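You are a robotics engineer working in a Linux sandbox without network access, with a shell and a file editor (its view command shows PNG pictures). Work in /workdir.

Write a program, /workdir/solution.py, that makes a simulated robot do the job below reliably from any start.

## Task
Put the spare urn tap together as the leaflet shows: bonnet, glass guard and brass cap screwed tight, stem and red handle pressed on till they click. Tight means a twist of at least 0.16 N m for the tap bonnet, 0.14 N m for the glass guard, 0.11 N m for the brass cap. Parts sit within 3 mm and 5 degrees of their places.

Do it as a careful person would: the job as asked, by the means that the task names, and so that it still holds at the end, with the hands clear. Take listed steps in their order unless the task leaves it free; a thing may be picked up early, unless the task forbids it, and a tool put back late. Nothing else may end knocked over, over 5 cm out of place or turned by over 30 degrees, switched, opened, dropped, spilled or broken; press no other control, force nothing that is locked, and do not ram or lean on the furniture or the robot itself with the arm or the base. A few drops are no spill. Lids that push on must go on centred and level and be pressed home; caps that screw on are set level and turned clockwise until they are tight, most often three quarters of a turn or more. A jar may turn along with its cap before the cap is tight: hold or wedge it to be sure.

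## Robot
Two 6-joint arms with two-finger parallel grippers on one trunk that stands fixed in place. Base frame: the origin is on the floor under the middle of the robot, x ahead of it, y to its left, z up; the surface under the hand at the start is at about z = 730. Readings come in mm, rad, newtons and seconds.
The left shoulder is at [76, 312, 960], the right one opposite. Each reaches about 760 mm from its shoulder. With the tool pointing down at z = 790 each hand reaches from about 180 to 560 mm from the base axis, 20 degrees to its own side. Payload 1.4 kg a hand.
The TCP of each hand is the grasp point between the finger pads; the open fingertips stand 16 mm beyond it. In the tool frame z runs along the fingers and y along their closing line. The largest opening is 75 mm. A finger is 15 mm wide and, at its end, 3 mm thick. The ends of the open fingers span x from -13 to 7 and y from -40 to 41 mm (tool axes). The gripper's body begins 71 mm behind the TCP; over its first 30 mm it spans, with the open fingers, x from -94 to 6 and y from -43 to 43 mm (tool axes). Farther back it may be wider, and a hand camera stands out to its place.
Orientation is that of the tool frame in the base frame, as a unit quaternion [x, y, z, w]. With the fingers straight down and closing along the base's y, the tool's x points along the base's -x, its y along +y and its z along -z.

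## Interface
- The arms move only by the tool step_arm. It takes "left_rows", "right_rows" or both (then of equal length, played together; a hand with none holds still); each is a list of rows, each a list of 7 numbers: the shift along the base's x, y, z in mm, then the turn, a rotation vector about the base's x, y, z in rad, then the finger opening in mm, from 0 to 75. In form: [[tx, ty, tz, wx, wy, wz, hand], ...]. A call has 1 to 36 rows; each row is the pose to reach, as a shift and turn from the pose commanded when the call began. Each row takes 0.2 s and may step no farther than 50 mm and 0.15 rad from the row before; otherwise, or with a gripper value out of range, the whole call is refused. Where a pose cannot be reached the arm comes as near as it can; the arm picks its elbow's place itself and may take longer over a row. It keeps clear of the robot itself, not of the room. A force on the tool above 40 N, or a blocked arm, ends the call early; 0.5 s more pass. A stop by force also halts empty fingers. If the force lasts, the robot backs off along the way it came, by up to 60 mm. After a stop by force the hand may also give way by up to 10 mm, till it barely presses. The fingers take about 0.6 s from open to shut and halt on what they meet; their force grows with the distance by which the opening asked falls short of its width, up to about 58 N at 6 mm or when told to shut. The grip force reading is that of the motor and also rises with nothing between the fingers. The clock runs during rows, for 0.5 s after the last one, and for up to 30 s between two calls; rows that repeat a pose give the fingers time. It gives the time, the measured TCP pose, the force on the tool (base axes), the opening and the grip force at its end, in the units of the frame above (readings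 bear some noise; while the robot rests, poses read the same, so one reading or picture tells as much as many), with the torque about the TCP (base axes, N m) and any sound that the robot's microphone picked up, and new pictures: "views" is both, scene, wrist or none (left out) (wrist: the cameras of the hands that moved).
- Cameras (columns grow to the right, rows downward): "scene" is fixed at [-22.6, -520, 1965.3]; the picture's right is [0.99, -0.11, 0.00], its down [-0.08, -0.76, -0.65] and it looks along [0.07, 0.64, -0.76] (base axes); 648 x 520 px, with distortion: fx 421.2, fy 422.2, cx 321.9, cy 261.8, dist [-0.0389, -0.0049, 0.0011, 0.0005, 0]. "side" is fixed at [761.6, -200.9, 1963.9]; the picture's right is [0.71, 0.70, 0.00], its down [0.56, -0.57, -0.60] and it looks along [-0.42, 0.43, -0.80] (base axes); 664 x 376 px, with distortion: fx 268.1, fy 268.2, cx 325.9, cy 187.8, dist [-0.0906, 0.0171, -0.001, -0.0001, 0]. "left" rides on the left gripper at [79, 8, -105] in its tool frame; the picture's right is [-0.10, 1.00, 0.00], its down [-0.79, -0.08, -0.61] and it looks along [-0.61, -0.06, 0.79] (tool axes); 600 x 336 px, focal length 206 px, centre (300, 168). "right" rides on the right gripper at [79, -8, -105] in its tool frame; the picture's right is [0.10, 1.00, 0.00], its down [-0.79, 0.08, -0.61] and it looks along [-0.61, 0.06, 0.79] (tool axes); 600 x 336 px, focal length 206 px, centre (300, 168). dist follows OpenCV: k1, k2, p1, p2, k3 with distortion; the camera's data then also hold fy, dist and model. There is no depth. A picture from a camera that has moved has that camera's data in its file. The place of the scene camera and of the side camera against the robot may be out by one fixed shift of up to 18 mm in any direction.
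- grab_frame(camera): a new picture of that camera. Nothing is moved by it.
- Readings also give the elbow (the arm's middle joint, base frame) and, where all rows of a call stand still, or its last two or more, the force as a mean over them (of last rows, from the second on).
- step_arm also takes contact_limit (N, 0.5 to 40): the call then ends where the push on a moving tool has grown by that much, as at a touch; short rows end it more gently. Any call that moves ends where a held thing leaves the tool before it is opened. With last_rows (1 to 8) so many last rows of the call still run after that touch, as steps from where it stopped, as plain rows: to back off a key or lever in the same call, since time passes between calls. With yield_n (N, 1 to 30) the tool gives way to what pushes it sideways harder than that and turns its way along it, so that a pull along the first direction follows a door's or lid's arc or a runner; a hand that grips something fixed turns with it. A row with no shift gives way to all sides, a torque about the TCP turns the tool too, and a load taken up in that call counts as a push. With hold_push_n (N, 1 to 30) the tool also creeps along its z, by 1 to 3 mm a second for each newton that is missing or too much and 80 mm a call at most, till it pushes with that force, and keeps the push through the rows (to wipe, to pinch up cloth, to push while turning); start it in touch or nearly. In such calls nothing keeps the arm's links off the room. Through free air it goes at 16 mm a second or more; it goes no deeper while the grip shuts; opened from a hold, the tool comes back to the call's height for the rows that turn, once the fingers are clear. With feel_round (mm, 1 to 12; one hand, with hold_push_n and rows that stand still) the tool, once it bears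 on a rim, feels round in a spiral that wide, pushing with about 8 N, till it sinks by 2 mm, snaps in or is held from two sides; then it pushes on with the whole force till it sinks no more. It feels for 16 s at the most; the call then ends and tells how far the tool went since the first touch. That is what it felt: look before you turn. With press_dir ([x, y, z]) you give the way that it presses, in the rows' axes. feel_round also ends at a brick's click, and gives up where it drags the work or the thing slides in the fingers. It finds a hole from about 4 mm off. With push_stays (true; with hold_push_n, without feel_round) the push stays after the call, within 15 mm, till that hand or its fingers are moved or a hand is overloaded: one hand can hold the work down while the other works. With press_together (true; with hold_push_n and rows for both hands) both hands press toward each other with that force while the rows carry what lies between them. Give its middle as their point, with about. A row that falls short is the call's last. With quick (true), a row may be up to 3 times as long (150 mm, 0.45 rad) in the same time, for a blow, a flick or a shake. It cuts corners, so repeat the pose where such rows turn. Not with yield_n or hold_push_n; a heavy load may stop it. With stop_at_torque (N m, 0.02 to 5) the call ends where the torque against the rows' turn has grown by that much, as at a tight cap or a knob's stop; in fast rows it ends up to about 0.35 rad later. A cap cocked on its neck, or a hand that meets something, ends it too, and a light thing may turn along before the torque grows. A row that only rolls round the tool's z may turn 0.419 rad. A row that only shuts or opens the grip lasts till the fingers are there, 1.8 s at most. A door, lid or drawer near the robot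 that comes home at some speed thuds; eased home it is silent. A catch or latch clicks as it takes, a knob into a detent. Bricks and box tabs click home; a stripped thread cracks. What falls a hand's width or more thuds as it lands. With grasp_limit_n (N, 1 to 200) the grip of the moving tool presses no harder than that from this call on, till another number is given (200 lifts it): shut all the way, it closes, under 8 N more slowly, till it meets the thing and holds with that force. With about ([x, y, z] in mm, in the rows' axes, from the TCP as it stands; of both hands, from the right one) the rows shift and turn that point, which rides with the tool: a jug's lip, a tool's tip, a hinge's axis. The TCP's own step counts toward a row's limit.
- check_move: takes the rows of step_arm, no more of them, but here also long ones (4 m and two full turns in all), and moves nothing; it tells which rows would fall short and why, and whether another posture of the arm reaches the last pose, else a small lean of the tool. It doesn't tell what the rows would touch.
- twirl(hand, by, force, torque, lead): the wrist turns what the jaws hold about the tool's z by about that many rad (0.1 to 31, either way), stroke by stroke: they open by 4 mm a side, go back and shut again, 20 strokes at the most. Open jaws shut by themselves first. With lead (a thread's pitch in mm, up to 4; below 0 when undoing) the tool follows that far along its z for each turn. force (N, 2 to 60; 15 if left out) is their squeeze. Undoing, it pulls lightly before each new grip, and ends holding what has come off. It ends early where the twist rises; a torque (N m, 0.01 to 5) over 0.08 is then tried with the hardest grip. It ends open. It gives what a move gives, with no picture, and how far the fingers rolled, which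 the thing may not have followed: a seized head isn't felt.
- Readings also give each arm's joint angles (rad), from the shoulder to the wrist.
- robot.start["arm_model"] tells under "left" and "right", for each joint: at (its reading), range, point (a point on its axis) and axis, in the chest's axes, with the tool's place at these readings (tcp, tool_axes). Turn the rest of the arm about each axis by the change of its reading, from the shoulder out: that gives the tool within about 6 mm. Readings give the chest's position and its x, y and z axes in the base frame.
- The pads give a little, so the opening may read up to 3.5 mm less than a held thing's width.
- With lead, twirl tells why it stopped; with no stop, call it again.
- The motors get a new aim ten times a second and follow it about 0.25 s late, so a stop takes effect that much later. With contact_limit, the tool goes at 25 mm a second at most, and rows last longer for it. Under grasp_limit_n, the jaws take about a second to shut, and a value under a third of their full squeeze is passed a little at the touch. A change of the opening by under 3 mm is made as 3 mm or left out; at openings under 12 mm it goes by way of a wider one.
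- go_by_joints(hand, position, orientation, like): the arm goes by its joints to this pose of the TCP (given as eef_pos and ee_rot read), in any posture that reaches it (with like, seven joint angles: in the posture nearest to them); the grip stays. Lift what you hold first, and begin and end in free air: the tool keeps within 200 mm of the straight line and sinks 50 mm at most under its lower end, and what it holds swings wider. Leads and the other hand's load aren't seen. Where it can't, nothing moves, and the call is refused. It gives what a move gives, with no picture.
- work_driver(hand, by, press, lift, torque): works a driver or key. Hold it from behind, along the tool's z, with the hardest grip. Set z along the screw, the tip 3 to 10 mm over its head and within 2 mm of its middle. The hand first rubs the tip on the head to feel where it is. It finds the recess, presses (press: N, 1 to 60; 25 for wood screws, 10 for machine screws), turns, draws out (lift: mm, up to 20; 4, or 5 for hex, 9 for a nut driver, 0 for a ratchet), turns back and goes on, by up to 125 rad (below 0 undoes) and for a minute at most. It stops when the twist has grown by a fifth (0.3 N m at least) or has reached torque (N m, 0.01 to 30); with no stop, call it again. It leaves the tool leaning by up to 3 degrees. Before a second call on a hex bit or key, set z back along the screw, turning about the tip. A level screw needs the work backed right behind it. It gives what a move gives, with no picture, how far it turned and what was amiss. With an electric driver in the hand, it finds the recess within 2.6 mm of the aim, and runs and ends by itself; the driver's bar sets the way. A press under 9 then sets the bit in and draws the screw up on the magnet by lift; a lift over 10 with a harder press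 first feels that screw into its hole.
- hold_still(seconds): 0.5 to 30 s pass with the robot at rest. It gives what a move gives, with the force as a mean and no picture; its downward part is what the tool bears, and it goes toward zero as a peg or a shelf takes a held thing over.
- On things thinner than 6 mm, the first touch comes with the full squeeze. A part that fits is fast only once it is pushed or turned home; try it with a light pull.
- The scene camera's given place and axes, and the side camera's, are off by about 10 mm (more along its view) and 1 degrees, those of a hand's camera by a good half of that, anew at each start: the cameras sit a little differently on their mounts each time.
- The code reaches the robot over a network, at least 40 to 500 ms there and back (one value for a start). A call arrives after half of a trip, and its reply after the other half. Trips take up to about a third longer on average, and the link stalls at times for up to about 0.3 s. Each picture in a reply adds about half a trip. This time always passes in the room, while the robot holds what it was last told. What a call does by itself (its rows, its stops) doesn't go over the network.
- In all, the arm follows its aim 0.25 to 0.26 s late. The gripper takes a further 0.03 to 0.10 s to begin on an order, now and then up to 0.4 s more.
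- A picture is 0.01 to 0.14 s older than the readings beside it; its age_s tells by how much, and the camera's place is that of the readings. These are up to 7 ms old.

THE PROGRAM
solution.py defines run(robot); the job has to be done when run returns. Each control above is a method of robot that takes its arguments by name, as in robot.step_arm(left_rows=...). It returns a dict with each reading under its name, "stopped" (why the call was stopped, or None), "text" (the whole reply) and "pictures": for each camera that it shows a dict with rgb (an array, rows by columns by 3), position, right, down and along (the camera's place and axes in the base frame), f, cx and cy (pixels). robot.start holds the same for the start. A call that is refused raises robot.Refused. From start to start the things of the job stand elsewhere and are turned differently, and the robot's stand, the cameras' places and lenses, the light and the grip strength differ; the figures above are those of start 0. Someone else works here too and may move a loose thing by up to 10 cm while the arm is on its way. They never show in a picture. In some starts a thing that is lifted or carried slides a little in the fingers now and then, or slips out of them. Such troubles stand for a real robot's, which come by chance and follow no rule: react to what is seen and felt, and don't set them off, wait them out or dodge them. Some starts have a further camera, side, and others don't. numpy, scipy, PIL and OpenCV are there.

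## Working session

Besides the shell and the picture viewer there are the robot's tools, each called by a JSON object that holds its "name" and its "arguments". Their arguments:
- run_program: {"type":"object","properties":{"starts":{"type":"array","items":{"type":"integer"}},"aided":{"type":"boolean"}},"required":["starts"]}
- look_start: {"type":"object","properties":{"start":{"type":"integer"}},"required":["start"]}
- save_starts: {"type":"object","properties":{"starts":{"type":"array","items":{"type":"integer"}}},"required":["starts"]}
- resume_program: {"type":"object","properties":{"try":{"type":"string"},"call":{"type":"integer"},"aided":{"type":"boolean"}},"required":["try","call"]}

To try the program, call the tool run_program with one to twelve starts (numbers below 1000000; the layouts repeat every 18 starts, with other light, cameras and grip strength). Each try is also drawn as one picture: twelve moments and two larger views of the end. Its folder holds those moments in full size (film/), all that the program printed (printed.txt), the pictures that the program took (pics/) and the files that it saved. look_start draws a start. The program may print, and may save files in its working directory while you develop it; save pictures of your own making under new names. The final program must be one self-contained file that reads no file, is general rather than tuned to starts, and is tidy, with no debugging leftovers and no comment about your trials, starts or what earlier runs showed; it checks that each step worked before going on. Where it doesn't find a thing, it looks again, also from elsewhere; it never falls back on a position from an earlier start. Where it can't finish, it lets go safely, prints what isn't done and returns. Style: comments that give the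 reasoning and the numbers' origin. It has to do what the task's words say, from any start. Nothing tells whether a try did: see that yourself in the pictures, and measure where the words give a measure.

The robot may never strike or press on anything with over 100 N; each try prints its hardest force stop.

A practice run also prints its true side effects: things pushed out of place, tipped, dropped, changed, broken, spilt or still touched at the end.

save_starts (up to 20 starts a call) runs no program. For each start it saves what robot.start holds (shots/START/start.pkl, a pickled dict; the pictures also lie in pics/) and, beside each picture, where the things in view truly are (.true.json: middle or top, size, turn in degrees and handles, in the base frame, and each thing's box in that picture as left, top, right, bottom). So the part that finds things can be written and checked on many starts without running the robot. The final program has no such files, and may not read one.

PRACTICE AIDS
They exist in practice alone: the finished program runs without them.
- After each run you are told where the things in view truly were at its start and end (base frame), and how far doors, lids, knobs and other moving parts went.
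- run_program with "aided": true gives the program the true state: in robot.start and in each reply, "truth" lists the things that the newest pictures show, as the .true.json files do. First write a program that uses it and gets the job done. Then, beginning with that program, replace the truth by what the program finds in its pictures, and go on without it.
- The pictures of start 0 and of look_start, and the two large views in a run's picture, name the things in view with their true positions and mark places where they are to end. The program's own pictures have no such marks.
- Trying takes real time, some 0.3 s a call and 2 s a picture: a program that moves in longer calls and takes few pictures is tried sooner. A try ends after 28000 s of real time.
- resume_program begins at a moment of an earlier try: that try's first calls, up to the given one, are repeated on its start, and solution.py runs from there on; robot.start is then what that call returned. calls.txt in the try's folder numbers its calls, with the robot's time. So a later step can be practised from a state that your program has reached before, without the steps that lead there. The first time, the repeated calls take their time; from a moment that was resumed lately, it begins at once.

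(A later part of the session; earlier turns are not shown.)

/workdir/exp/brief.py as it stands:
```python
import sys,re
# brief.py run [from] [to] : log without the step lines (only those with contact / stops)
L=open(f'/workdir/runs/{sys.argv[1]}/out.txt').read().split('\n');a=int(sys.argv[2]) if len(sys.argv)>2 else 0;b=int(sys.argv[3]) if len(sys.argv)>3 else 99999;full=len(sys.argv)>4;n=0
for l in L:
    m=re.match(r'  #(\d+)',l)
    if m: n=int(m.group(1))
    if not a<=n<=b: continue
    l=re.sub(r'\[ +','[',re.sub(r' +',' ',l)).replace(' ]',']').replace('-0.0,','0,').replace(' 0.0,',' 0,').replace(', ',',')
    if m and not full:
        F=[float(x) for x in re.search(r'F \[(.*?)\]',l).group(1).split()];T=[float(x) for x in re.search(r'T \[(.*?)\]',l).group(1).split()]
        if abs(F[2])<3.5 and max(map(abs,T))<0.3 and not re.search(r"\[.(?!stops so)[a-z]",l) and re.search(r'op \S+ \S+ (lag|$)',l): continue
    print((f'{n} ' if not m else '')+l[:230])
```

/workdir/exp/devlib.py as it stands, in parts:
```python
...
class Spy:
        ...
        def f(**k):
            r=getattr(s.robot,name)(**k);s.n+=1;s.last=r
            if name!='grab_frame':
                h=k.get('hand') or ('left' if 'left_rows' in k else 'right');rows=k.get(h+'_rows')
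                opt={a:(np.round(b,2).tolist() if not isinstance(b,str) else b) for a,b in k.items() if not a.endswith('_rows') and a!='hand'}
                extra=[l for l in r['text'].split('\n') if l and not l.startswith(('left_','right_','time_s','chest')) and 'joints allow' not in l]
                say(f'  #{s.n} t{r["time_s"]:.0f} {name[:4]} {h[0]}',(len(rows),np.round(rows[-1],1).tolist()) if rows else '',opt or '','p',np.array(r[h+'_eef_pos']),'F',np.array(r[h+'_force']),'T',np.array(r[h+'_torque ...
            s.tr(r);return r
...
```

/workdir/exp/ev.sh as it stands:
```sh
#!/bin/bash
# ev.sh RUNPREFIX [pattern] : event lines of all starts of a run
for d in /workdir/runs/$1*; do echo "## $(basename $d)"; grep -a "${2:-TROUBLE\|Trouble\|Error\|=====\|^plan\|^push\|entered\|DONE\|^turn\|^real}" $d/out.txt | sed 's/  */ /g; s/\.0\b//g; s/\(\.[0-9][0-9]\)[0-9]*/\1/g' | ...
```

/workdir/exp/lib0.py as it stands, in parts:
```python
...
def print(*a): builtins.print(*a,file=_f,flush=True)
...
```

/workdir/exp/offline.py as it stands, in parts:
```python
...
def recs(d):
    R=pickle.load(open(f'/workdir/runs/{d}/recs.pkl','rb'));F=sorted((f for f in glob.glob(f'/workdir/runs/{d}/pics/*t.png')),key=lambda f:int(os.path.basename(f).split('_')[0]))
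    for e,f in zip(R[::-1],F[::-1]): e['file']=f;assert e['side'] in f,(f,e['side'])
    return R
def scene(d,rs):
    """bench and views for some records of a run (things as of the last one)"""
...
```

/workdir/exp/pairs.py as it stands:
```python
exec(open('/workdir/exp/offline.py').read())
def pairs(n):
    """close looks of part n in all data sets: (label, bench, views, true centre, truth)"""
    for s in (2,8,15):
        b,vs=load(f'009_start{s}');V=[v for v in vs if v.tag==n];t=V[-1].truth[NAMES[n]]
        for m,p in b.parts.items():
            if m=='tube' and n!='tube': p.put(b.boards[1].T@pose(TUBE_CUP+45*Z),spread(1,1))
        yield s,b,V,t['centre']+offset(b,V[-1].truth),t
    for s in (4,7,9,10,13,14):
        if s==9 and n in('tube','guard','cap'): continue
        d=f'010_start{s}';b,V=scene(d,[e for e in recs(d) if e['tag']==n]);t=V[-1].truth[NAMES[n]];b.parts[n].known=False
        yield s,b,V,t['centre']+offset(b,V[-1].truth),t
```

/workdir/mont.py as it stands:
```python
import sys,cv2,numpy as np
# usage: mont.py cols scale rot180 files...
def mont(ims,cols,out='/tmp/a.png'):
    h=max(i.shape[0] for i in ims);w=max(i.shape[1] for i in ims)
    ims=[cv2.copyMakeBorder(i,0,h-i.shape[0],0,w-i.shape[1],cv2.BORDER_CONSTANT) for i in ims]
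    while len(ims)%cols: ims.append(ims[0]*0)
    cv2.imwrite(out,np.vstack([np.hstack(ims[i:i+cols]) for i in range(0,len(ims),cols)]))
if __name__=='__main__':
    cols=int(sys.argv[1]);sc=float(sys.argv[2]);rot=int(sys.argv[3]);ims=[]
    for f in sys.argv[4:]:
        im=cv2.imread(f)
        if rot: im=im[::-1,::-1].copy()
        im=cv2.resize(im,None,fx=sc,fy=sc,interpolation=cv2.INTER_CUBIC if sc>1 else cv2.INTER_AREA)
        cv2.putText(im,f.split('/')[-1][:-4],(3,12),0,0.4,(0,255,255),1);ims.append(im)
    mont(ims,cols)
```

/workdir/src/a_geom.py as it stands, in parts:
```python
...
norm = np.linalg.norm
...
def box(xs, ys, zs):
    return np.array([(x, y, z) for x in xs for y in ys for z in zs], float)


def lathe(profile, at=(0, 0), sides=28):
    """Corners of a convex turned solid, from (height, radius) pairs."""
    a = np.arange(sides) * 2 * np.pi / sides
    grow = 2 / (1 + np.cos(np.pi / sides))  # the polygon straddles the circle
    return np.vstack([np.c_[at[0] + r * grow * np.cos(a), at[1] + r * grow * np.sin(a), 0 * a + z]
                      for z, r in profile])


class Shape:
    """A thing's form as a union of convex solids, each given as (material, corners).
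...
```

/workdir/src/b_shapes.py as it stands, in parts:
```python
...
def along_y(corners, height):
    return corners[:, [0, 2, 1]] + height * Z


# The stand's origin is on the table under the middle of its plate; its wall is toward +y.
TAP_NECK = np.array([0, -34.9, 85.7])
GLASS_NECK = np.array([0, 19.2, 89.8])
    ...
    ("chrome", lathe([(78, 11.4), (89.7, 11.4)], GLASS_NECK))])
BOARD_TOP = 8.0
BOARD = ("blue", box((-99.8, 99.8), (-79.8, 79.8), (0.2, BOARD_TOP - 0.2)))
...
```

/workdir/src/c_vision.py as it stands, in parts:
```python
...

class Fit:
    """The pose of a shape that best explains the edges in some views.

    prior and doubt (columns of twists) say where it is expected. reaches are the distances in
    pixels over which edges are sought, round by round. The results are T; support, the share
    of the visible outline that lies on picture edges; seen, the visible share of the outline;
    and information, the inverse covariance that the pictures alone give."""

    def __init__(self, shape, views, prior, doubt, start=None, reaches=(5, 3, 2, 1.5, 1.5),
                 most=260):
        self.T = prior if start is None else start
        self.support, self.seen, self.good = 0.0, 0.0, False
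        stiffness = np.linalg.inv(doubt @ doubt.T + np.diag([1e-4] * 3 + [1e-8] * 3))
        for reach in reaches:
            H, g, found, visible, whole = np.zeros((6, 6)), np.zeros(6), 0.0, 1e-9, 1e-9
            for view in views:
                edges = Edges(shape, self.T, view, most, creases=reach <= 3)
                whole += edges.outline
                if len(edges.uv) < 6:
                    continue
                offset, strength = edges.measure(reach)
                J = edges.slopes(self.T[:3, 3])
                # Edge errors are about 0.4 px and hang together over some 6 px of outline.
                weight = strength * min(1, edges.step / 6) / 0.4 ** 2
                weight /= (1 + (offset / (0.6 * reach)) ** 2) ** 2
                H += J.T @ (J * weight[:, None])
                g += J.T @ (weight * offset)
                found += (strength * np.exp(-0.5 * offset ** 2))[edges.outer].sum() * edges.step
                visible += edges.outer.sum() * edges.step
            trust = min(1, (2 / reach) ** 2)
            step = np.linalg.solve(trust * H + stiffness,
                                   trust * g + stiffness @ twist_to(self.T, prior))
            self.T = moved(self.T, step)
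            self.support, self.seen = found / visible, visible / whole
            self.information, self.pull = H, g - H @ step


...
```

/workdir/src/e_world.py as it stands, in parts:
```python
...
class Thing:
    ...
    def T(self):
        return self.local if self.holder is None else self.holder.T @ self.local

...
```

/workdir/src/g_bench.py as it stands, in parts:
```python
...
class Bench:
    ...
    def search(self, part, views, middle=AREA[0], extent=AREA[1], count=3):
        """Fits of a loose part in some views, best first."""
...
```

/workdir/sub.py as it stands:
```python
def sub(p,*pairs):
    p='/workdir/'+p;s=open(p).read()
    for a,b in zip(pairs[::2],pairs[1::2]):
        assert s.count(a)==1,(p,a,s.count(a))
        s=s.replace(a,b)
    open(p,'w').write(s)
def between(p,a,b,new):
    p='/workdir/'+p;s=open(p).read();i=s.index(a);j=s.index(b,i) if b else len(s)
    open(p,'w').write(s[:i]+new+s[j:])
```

```bash
cd /workdir && exp/ev.sh 012
```

```text
## 012_start0
===== seat
plan left alpha 30.00 [ 3. 0. 15.79] cost 3.02 w 20.90
entered True 88.2 gate 95.7 until 88.5 ([519, -24, 821], 114, 2)
DONE seat ([520, -24, 810], 114, 0) 78.4 stand ([517, 15, 776], 4, 0)
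===== stem
plan left alpha 82.5 [ 8.41 0. 12.31] cost 3.97 w 7.03
 say('=====',st.name);pl,g,T=fetch(b,st);f=Fitting(pl,g,T);f.approach()
 raise Trouble(f"the {part.name} is not in the hand as it should be")
<run_path>.Trouble: the stem is not in the hand as it should be
real 222 cpu 41 MB 316
## 012_start10
===== seat
plan left alpha 37.5 [ 3.98 0. 15.14] cost 3.19 w 20.90
entered False 92 gate 95.7 until 89 ([558, -6, 827], -64, 1)
DONE seat ([558, -5, 810], -61, 0) 78.1 stand ([537, 27, 776], 32, 0)
===== stem
plan left alpha 127.5 [-8.64 0. 18.98] cost 8.65 w 14.96
plan right alpha 59.99 [ 7.16 0. 18.5 ] cost 2.62 w 7.03
entered True 103.5 gate 120.1 until 103 ([558, -5, 836], 175, 0)
pushing right 30.00 [ 3.5 0. 16.66] lever 86.53
push 5 102.1 [4.3 2.7 6.2] None
push 10 100.5 [ 2.4 1.4 10.2] None
push 15 98.2 [-1.2 -1.6 14.3] None
push 20 96.6 [-1.7 -2.3 17.8] None
push 25 93 [-0.1 0.4 19.9] None
push 30 91.5 [-0.8 -0.9 23.4] None
push 35 86.5 [ 4.7 3.4 25.8] None
push 40 84.5 [ 5.9 3.6 28.7] None
push 45 82.7 [ 8.2 6.1 34.6] None
push 50 81.1 [-1.9 -1.5 36. ] None
DONE stem ([558, -5, 835], 175, 0) 103.4 stand ([537, 27, 776], 32, 0)
===== spring
      2 TROUBLE no hand can take the spring where it lies
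plan left alpha 67.50 [ 4.04 0. 15.8 ] cost 5.90 w 12.87
TROUBLE the spring is not where it was
      3 TROUBLE no hand can take the spring where it lies
 say('=====',st.name);pl,g,T=fetch(b,st);f=Fitting(pl,g,T);f.approach()
 raise Trouble('no')
<run_path>.Trouble: no
real 365 cpu 72 MB 315
## 012_start3
===== seat
plan left alpha 30.00 [ 3. 0. 15.79] cost 2.87 w 20.90
entered True 88.8 gate 95.7 until 88.8 ([526, 70, 821], -90, 1)
DONE seat ([525, 70, 810], -90, 0) 77.8 stand ([511, 105, 776], 24, 0)
===== stem
plan left alpha 59.99 [15.82 0. 23.5 ] cost 4.52 w 7.03
entered True 103.6 gate 119.9 until 103 ([525, 69, 836], 168, 1)
pushing left 22.49 [ 2.33 0. 17.24] lever 44.41
push 5 102.6 [-4.8 2.4 1.4] None
push 10 101.2 [-1.7 1.7 6.9] None
push 15 100.2 [-3.6 2. 10.6] None
push 20 99.2 [-2.5 1.7 16.1] None
push 25 97.8 [-0.8 1.3 21. ] None
push 30 95.6 [-1.5 0.9 24.1] None
push 35 92 [ 1.7 -1.6 26.9] None
push 40 89.1 [ 3.4 -0.5 28.9] None
push 45 88 [ 3.5 -1.4 33.7] None
push 50 99 [-1.4 1.2 16.2] stopped in row 2 (left hand): the force on the tool passed its limit at 40 N (the readings are from aft
DONE stem ([525, 71, 835], 170, 4) 101.1 stand ([511, 105, 776], 24, 0)
===== spring
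plan left alpha 37.5 [ 0.94 0. 11.17] cost 1.41 w 12.87
TROUBLE the spring is not where it was
plan left alpha 44.99 [ 1.33 0. 13.83] cost 1.75 w 12.87
entered True 104.5 gate 138.1 until 105 ([527, 69, 836], 126, 5)
DONE spring ([527, 69, 835], 126, 0) 103.6 stand ([511, 105, 776], 24, 0)
===== bonnet
plan left alpha 37.5 [ 7.02 0. 19.11] cost 1.21 w 24.33
TROUBLE the fingers missed the bonnet
      5 TROUBLE the bonnet is not in sight
 say('=====',st.name);pl,g,T=fetch(b,st);f=Fitting(pl,g,T);f.approach()
 raise Trouble('no')
<run_path>.Trouble: no
real 476 cpu 71 MB 314
## 012_start8
===== seat
plan left alpha 67.50 [ 6.81 0. 11.44] cost 3.88 w 20.90
entered True 87.6 gate 95.7 until 87.3 ([515, 2, 819], 94, 1)
DONE seat ([515, 1, 810], 94, 0) 78.4 stand ([516, 39, 776], -2, 0)
===== stem
plan left alpha 67.50 [16.98 0. 21.15] cost 3.60 w 7.03
entered True 104.1 gate 120.5 until 103 ([515, 1, 836], 135, 1)
pushing right 22.49 [ 2.33 0. 17.24] lever 55.47
push 5 102.6 [3.9 3. 8.7] None
push 10 101.5 [-3.6 -1.4 8.8] None
push 15 99.7 [-0.2 -0.4 14.8] None
push 20 98 [ 0.3 1.5 19.7] None
push 25 95.7 [ 1.2 1.2 23.9] None
push 30 93.6 [ 2. 2.7 25.7] None
push 35 88.9 [ 0.6 4.5 25.3] None
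push 40 87 [ 2.6 5. 30.4] None
push 45 85.7 [ 4. 5.3 35. ] None
push 50 98.8 [-4.7 -3.6 15.4] stopped in row 2 (right hand): the force on the tool passed its limit at 41 N (the readings are from
DONE stem ([515, 2, 835], 139, 0) 102.5 stand ([516, 39, 776], -2, 0)
===== spring
plan left alpha 59.99 [ 1.96 0. 15.5 ] cost 3.02 w 12.87
TROUBLE the spring is not where it was
plan left alpha 52.49 [ 1.67 0. 13.44] cost 2.35 w 12.87
TROUBLE the spring is not where it was
plan left alpha 59.99 [ 3.7 0. 16.5] cost 3.17 w 12.87
TROUBLE the fingers missed the spring
plan left alpha 59.99 [ 1.96 0. 13. ] cost 2.47 w 12.87
TROUBLE the fingers missed the spring
plan left alpha 59.99 [ 1.96 0. 10. ] cost 2.21 w 12.87
TROUBLE the fingers missed the spring
TROUBLE no hand can take the spring where it lies
 say('=====',st.name);pl,g,T=fetch(b,st);f=Fitting(pl,g,T);f.approach()
 raise Trouble('no')
<run_path>.Trouble: no
real 387 cpu 68 MB 317
```

```bash
cd /workdir && grep -o "^  #[0-9]*\|heard[^']*" runs/012_start{3,8,10}/out.txt | grep -B1 heard | head; grep -i "click\|heard" runs/012_start3/calls.txt | head -3; grep "sight l stem\|^push\|entered" runs/012_start3/out.txt | sed -n '9,30p' | grep -v "^push" | cut -c1-140; python3 exp/brief.py 012_start3 190 235 full | grep -A8 "push 45" | cut -c1-420 | grep "^ #"
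```

```text
runs/012_start3/out.txt:  #181
runs/012_start3/out.txt:heard: snap
--
runs/012_start8/out.txt:  #186
runs/012_start8/out.txt:heard: snap
--
runs/012_start10/out.txt:  #220
runs/012_start10/out.txt:heard: snap
    sight l stem sup0.79 seen0.80  moved [ 0.  -0.   0.1 -0.2  0.1  0.1] err [ 0.3  0.7 -1.9] tilt1:2 z131
    sight l stem sup0.77 seen0.80  moved [ 0.  -0.   0.1 -0.1  0.   0.1] err [ 0.3  0.7 -1.3] tilt0:1 z124
entered True 103.6 gate 119.9 until 103 ([525.0, 69.0, 836.0], 168.0, 1)
    sight l stem sup0.78 seen0.46  moved [-0.   0.  -0.1  0.   0.   0. ] err [ 0.9  0.7 -2. ] tilt0:1 z106
    sight l stem sup0.92 seen0.66  moved [-0.1 -0.1  0.3 -0.1  0.2  0.1] err [ 1.3  1.2 -1.7] tilt0:0 z106
    sight l stem sup0.93 seen0.71  moved [-0.  -0.2 -0.1 -0.  -0.   0. ] err [ 1.1  1.  -2.1] tilt0:0 z106
    sight l stem sup0.92 seen0.60  moved [-0.1  0.1 -0.1 -0.2 -0.   0.2] err [ 1.   1.1 -2.2] tilt0:0 z106
    sight l stem sup0.93 seen0.72  moved [ 0. -0.  0. -0.  0. -0.] err [ 1.   1.  -2.2] tilt0:0 z106
    sight l stem sup0.89 seen0.15 BAD moved [0. 0. 0. 0. 0. 0.] err [ 0.8  0.9 -5.2] tilt1:1 z105
    sight l stem sup0.85 seen0.59  moved [-0.   0.2  1.2 -0.4 -0.1  0.1] err [ 1.3 -0.5 -4. ] tilt0:4 z105
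    sight l stem sup0.83 seen0.65  moved [-0.1 -0.1  0.4  0.2 -0.1 -0.2] err [ 0.1  0.5 -3. ] tilt0:0 z105
```

```bash
cd /workdir && for s in 3 8 10; do grep -B2 -A1 "heard: snap" runs/012_start$s/out.txt | grep "^push" | tr '\n' ' '; echo; done;  grep -A6 "push 45" runs/012_start3/out.txt | grep "^  #" | cut -c1-480; python3 exp/brief.py 012_start0 120 140 | cut -c1-150;  python3 exp/brief.py 012_start3 262 290 | cut -c1-190 | head -24
```

```text
push 30 95.6 [-1.5  0.9 24.1]  None push 35 92.0 [ 1.7 -1.6 26.9]  None 
push 25 95.7 [ 1.2  1.2 23.9]  None push 30 93.6 [ 2.   2.7 25.7]  None 
push 20 96.6 [-1.7 -2.3 17.8]  None push 25 93.0 [-0.1  0.4 19.9]  None 
  #184 t234 step l (2, [-5.8, 1.8, -4.1, 0.0, 0.0, -0.0, 0.0])  p [525.7  69.1 847.8] F [-1.4  1.2 16.2] T [0.01 0.14 0.06] op 7.0 52.9 stopped in row 2 (left hand): the force on the tool passed its limit at 40 N (the readings are from after the stop); the commanded pose is now the measured one ['stops so far: 1, the hardest at 40 N', 'stopped in row 2 (left hand): the force on the tool passed its limit at 40 N (the readings are from after the stop); the commanded pose is now
121  sight l stem sup0.68 seen1.00 moved [-0. 0.1 0.1 0.1 -0.3 0.2] err [-0.1 2. -0.7] tilt97:97 z15
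 #125 t232 step l (1,[-1.0,-0.4,-4.1,0,0,0,15.0]) p [439.2 325.3 758.6] F [4.4 1.8 3.6] T [0.03 -0.04 0.] op 14.8 0.1 lag [0.5 1.2 2.8 0.2 0.1 -0.5]
 #126 t233 step l (1,[0.0,0,1.5,0,0,0,15.0]) p [439.1 325.2 758.6] F [3.6 1.5 3.9] T [0.05 -0.07 -0.04] op 14.8 0.2 lag [0.4 1.1 1.3 0.1 0.1 -0.3]
129  sight l stem sup0.80 seen0.66 moved [-1.2 -0.5 -0.5 -0. 0. -0.] err [0.4 2.8 -0.7] tilt97:98 z47
129 fit cost 2.8277152778558086 leave 5.351737876458226
 #132 t245 step l (25,[79.7,-342.2,80.8,0.1,-1.7,-0.5,0.0]) p [438.4 325.7 885.9] F [0.4 0.6 -2.4] T [0.01 0.01 -0.03] op 6.8 49.9 ['left hand out of 
133  sight l stem sup0.32 seen0.67 BAD moved [0. 0. 0. 0. 0. 0.] err [-0.1 1.9 -1.] tilt0:1 z143
133 Traceback (most recent call last):
133  File "solution.py",line 1880,in run
133  try: main(Spy(robot))
133  ~~~~^^^^^^^^^^^^
133  File "solution.py",line 1960,in main
133  f=put_in(b,STEPS[1]);click(f);done(f)
133  File "solution.py",line 1937,in put_in
133  say('=====',st.name);pl,g,T=fetch(b,st);f=Fitting(pl,g,T);f.approach()
133  ~~~~~~~~~~^^
133  File "solution.py",line 1798,in approach
133  inspect(self.bench,self.arm,self.part)
133  ~~~~~~~^^^^^^^^^^^^^^^^^^^^^^^^^^^^^^^^^
133  File "solution.py",line 1720,in inspect
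133  raise Trouble(f"the {part.name} is not in the hand as it should be")
133 <run_path>.Trouble: the stem is not in the hand as it should be
133 
133 real 222 cpu 41 MB 316
133 
 #264 t321 step l (1,[0.0,0,0,0,0,0,20.9]) {'grasp_limit_n': 200} p [525.8 70.3 844.2] F [1.2 -1.1 0.5] T [0.04 0.01 0.02] op 21.3 0.0 ['stops so far: 1,the hardest at 40 N'] lag [1.1 -0.3 -
 #265 t323 step l (5,[-9.3,7.2,43.0,0,0,0,20.9]) p [517.2 76.7 884.8] F [0.5 -0.1 -1.7] T [0.02 -0.05 -0.01] op 21.3 0.0 ['stops so far: 1,the hardest at 40 N'] lag [1.8 -1.2 -4.9 -0. -0.3 -
265  sight l spring sup0.44 seen0.73 moved [0.1 0.1 -1. 0. -0. -0.] err [-0.7 1.4 -1.] tilt0:0 z105
265  sight r spring sup0.48 seen0.47 moved [0.2 -0.1 -0.4 0. -0. 0.] err [-0.5 1.3 -1.4] tilt0:0 z105
265 DONE spring ([527.0,69.0,835.0],126.0,0) 103.6 stand ([511.0,105.0,776.0],24.0,0)
265 CHECKPOINT spring call 267
265 ===== bonnet
 #268 t327 step l (13,[40.7,145.7,-89.6,0.3,0.2,-0.7,20.9]) p [557.5 223.8 800.4] F [1.3 -0.6 1.3] T [0. 0.07 0.07] op 21.3 0.1 ['stops so far: 1,the hardest at 40 N'] lag [1.3 0.2 0.3 0.1 0
 #270 t331 step l (18,[2.3,71.3,0.3,0.2,-0.1,2.0,20.9]) p [559.5 292.7 797.9] F [-4.7 0. -0.7] T [-0.03 0.02 -0.03] op 21.3 0.0 ['stops so far: 1,the hardest at 40 N'] lag [1.1 -2.1 -2.5 -0.
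 #271 t333 step l (7,[27.4,32.5,6.2,0.1,-0.3,0.6,20.9]) p [587.7 325.1 806.] F [-5.6 0.6 -0.3] T [-0.04 0.01 -0.04] op 21.3 0.1 ['stops so far: 1,the hardest at 40 N'] lag [1.9 -2.2 -0.6 -0.
271  sight l bonnet sup0.75 seen0.82 moved [0.5 -0.2 -0.3 0.2 0.3 1.8] err [0.9 -0.2 -1.4] tilt0:0 z28
271  sight l bonnet sup0.70 seen0.81 moved [-0.3 0.2 0.2 -0.5 -0. 0.] err [0.5 0.1 -1.2] tilt0:0 z28
271 located [663.3 278.6 758.3] z[0. 0. 1.] yaw2.3 [0.5 0.1 -1.2] tilt0:0 z28
271 plan left alpha 37.5 [7.02 0. 19.11] cost 1.216755012402366 w 24.33984139796751
 #273 t340 step l (14,[61.2,-48.6,15.9,0,0,-1.2,32.3]) p [647.5 278.4 818.7] F [4.4 -1. -0.3] T [0. 0.05 0.02] op 32.2 0.1 ['stops so far: 1,the hardest at 40 N'] lag [0.5 -0.4 -3.8 0.2 0.2 
273  sight l bonnet sup0.86 seen0.73 moved [0.2 0.6 -0.2 0.1 0.3 -0.3] err [0.7 0.7 -1.4] tilt1:0 z28
 #275 t341 step l (3,[7.4,0.5,-25.3,0,0,0,32.3]) p [653.9 278.5 795.7] F [-6.9 -1.1 1.1] T [0.02 0.05 0.04] op 32.2 0.1 ['stops so far: 1,the hardest at 40 N'] lag [-0.5 -0.8 -1.5 0.1 -0.2 -
275  sight l bonnet sup0.85 seen0.77 moved [0.2 0.1 -0.2 0.1 0.5 -0.1] err [0.9 0.9 -1.5] tilt1:0 z28
 #277 t342 step l (1,[1.2,0.2,-3.6,0,0,0,32.3]) p [656.2 278.3 792.1] F [-4.2 0. 0.8] T [0. 0.05 -0.04] op 32.2 0.0 ['stops so far: 1,the hardest at 40 N'] lag [0.6 -1.1 -1.5 0.2 -0.4 -0.3]
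 #278 t343 step l (1,[0,0.6,-3.5,0,0,0,32.3]) p [658.4 278.4 790.5] F [-4. 0.8 1.4] T [0.07 0. 0.02] op 32.2 0.0 ['stops so far: 1,the hardest at 40 N'] lag [2.8 -1.6 0.4 0.1 -0.3 -0.3]
 #279 t344 step l (2,[-1.1,0.7,-5.4,0,0,0,32.3]) p [655.7 279.8 784.] F [0. 0.1 1.1] T [0.04 0.06 0.02] op 32.2 0.0 ['stops so far: 1,the hardest at 40 N'] lag [1.2 -0.9 -0.7 0.1 -0. -0.4]
 #280 t345 step l (1,[2.7,-0.6,-2.5,0,0,0,32.3]) p [658.5 279.1 781.5] F [-5.7 0.9 0.6] T [0.01 0. 0.01] op 32.2 0.0 ['stops so far: 1,the hardest at 40 N'] lag [1.3 -1. -0.7 0.1 0. -0.6]
280  sight l bonnet sup0.86 seen0.75 moved [0.3 -0.7 -0.3 0. 0.5 0.1] err [1.2 0.1 -1.8] tilt2:0 z28
 #282 t346 step l (1,[0.5,-0.1,-2.0,0,0,0,32.3]) p [658.8 279.1 779.7] F [-4.7 -0.5 1.2] T [0. 0.02 0.02] op 32.2 0.0 ['stops so far: 1,the hardest at 40 N'] lag [1.1 -0.9 -0.5 0. -0.2 -0.6]
```

```bash
cd /workdir; python3 exp/brief.py 012_start3 283 292 full | grep -A3 "grasp_limit_n': 25" | cut -c1-170; grep -h "^located" runs/012_start{8,10}/out.txt | tail -12 | cut -c1-100; python3 mont.py 8 0.6 0 $(ls runs/012_start8/v*_spring* | head -16) $(ls runs/012_start10/v*_spring* | head -8)
```

```text
 #287 t350 step l (1,[0.0,0,0,0,0,0,0.0]) {'grasp_limit_n': 25} p [661. 279. 774.7] F [5.1 -0.2 2.7] T [-0.01 0. -0.04] op 31.2 24.5 ['stops so far: 1,the hardest at 40 N
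 #288 t352 step l (1,[0.0,0,0,0,0,0,32.3]) {'grasp_limit_n': 200} p [661.7 278.7 775.5] F [-2.1 0.3 -0.7] T [-0.02 -0.02 0.01] op 32.0 5.6 ['stops so far: 1,the hardest a
 #289 t354 step l (5,[-7.1,-2.6,45.8,0,0,0,32.3]) p [651.4 277.6 816.2] F [0.3 0.8 -1.7] T [-0.02 -0.08 0.03] op 32.0 5.9 ['stops so far: 1,the hardest at 40 N'] lag [1.4
289  TRUTH moved tap bonnet [662.0,280.0,759.0] [652.0,281.0,799.0] tilt 0
located [720.5 215.4 742.3] z[-0.39 -0.89  0.24] yaw156.1 [293.5 -80.5  -5.2] tilt76:0 z16
located [719.  215.8 745.6] z[-0.34 -0.91  0.24] yaw158.7 [291.9 -80.   -1.9] tilt76:0 z16
located [726.5 201.1 739.4] z[0.02 1.   0.02] yaw-1.1 [299.3 -94.6  -8.2] tilt89:0 z16
located [499.9 183.1 751.5] z[-0.    0.01  1.  ] yaw-0.6 [-0.8  1.7 -1.3] tilt0:0 z22
located [672.3 288.3 743.6] z[ 0.66 -0.66 -0.34] yaw43.4 [-0.1  0.8 -0.6] tilt110:110 z13
located [ 299.  -172.   736.9] z[ 0.49 -0.86 -0.11] yaw31.8 [-2.2  0.4 -1.3] tilt96:97 z7
located [718.3 240.  739.9] z[0.01 1.   0.04] yaw-0.7 [144.1 -58.7  -7.5] tilt87:0 z16
located [717.8 239.6 740.5] z[-0.03 -1.    0.  ] yaw-1.7 [143.6 -59.   -6.9] tilt90:0 z16
located [716.4 239.6 741.8] z[0.02 1.   0.01] yaw-1.2 [142.2 -59.1  -5.6] tilt90:0 z16
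located [722.3 238.4 740.8] z[-0.03  1.    0.02] yaw1.8 [148.  -60.4  -6.6] tilt89:0 z16
located [721.5 237.2 741. ] z[-0.07  1.    0.04] yaw4.1 [147.2 -61.6  -6.4] tilt88:0 z16
located [725.9 203.2 737.5] z[-0.07 -1.    0.05] yaw175.7 [151.6 -95.5 -10. ] tilt87:0 z16
```

View /tmp/a.png

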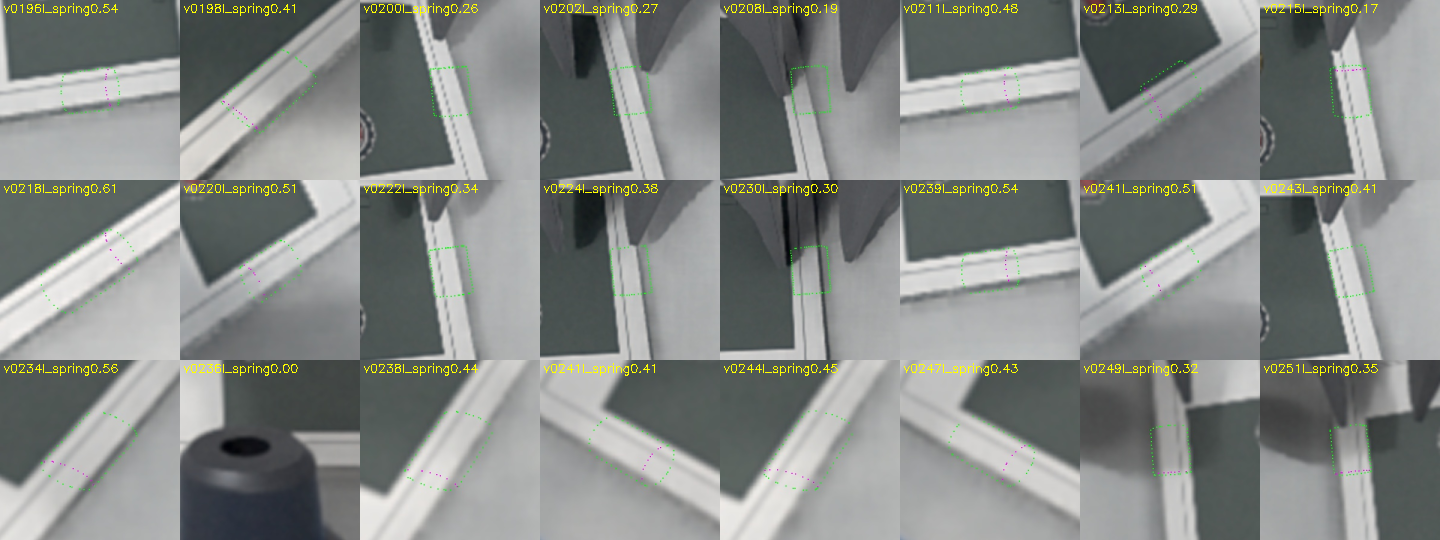

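```bash
cd /workdir && export OMP_NUM_THREADS=1 && python3 - <<'E'
from sub import *
between('src/b_shapes.py','TAP_NECK =','BOARD_TOP = ','''TAP_NECK = np.array([0, -34.9, 87.3])
GLASS_NECK = np.array([0, 19.2, 91.4])
STAND = Shape([
    ("green", box((-69.8, 69.8), (-60.7, 60.7), (0.8, 14.2))),
    ("green", box((-29.4, 29.4), (45.6, 52.6), (13, 78.6))),
    ("brass", along_y(lathe([(38.2, 13.5), (60, 13.5)], sides=16), 57.3)),
    ("chrome", along_y(lathe([(-35, 8.7), (67.1, 8.7)], sides=16), 57.3)),
    ("chrome", lathe([(49.3, 13.6), (76, 13.6)], TAP_NECK)),
    ("chrome", lathe([(75, 12.7), (87.2, 12.7)], TAP_NECK)),
    ("chrome", lathe([(71, 15.2), (81, 15.2)], GLASS_NECK)),
    ("chrome", lathe([(80, 11.4), (91.3, 11.4)], GLASS_NECK))])
''')
sub('src/c_vision.py','''                found += (strength * np.exp(-0.5 * offset ** 2))[edges.outer].sum() * edges.step
''','''                found += edges.outer.sum() * edges.step * all_round(
                    edges.normals[edges.outer], (strength * np.exp(-0.5 * offset ** 2))[edges.outer])
''','''class Fit:''','''def all_round(normals, shares):
    """The mean of shares along an outline, made low if some direction has none: a stripe on
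    something else suits two sides of a part, but not its ends."""
    if not len(normals):
        return 0.0
    slack = 0.04 * len(normals) * np.eye(2)
    return np.sqrt(np.linalg.det(normals.T @ (normals * shares[:, None]) + shares.mean() * slack)
                   / np.linalg.det(normals.T @ normals + slack))


class Fit:''')
E
cat > exp/t_sup.py <<'E'
exec(open('/workdir/exp/pairs.py').read())
for n in sys.argv[1].split(','):
    out=[]
    for s,b,V,c,t in pairs(n):
        V=V[:2];p=b.parts[n];F=b.search(p,V,c[:2],(40,40))
        out.append(f"{s}:{F[0].support:.2f}e{norm(F[0].T[:3,3]-c):.0f}" if F else f'{s}:none')
    print(n,*out,flush=True)
if len(sys.argv)>2:
  for d,ns in (('012_start8',(196,198)),('012_start8',(211,213)),('012_start8',(218,220)),('012_start8',(239,241)),('012_start10',(238,241)),('012_start10',(244,247))):
    b,V=scene(d,[e for e in recs(d) if e['n'] in ns]);p=b.parts['spring'];c=p.place if p.known else np.array([720,220,740]);p.known=False
    print(d,[(round(f.support,2),f.T[:3,3].round()) for f in b.search(p,V,c[:2],(40,40))[:1]])
E
python3 exp/t_sup.py spring,seat,stem,handle 1 & python3 exp/t_sup.py guard,tube,cap,bush,bonnet > /tmp/o2; wait; cat /tmp/o2
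```

```text
spring 2:0.62e2 8:0.79e2 15:0.52e0 4:0.76e2 7:0.71e2 9:0.67e3 10:0.58e3 13:0.65e2 14:0.73e2
seat 2:0.41e2 8:0.55e3 15:0.55e2 4:0.59e2 7:0.70e3 9:0.73e2 10:0.92e2 13:0.77e2 14:0.52e5
stem 2:0.52e3 8:0.86e2 15:0.77e2 4:0.77e3 7:0.57e2 9:0.54e2 10:0.73e1 13:0.51e2 14:0.47e2
handle 2:0.71e2 8:0.77e1 15:0.69e1 4:0.76e2 7:0.62e1 9:0.78e2 10:0.75e3 13:0.75e2 14:0.78e2
012_start8 [(np.float64(0.34), array([711., 186., 740.]))]
012_start8 [(np.float64(0.34), array([717., 235., 744.]))]
012_start8 [(np.float64(0.44), array([715., 182., 740.]))]
012_start8 [(np.float64(0.34), array([716., 235., 745.]))]
012_start10 [(np.float64(0.29), array([717., 254., 741.]))]
012_start10 [(np.float64(0.31), array([718., 253., 740.]))]
guard 2:0.46e3 8:0.36e4 15:0.52e3 4:0.46e3 7:0.70e2 10:0.61e2 13:0.49e5 14:0.38e4
tube 2:0.32e2 8:0.47e3 15:0.46e4 4:0.40e8 7:0.64e3 10:0.13e18 13:0.44e3 14:0.60e3
cap 2:0.78e3 8:0.75e3 15:0.80e3 4:0.85e2 7:0.84e2 10:0.73e2 13:0.69e3 14:0.64e2
bush 2:0.77e2 8:0.88e3 15:0.80e3 4:0.83e1 7:0.87e2 9:0.86e2 10:0.71e3 13:0.90e4 14:0.88e2
bonnet 2:0.64e2 8:0.69e1 15:0.65e3 4:0.73e2 7:0.75e2 9:0.55e2 10:0.75e2 13:0.80e2 14:0.71e4
```

```bash
cd /workdir && wc -l src/*.py exp/*.py && cat build.sh
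```

```text
   178 src/a_geom.py
    95 src/b_shapes.py
   319 src/c_vision.py
    98 src/d_kinematics.py
   115 src/e_world.py
   231 src/f_arm.py
   245 src/g_bench.py
   235 src/h_plan.py
   129 src/i_find.py
    86 src/j_handle.py
    91 src/k_fit.py
    12 exp/brief.py
    22 exp/cams_all.py
    86 exp/devlib.py
    24 exp/e1.py
    35 exp/e2.py
    22 exp/e3.py
     2 exp/e4.py
    27 exp/e5.py
    32 exp/e6.py
    21 exp/e7.py
     7 exp/e8.py
    31 exp/errmodel.py
    19 exp/learn2.py
    13 exp/learn_board.py
    33 exp/learn_fingers.py
    40 exp/learn_parts.py
    40 exp/learn_stand.py
    71 exp/lib0.py
    47 exp/offline.py
    12 exp/pairs.py
    19 exp/survey0.py
    19 exp/t_close.py
    13 exp/t_detect.py
    22 exp/t_plan.py
    10 exp/t_show.py
    11 exp/t_sup.py
  2512 total
#!/bin/bash
# ./build.sh exp/eN.py  -> experiment;   ./build.sh -> final
cd /workdir
if [ -n "$1" ]; then for f in src/[a-y]_*.py exp/devlib.py "$@"; do cat $f; echo; echo; done > solution.py
else for f in src/*.py; do cat $f; echo; echo; done | sed -e :a -e '/^\n*$/{$d;N;ba' -e '}' > solution.py; fi
python3 -m py_compile solution.py
```

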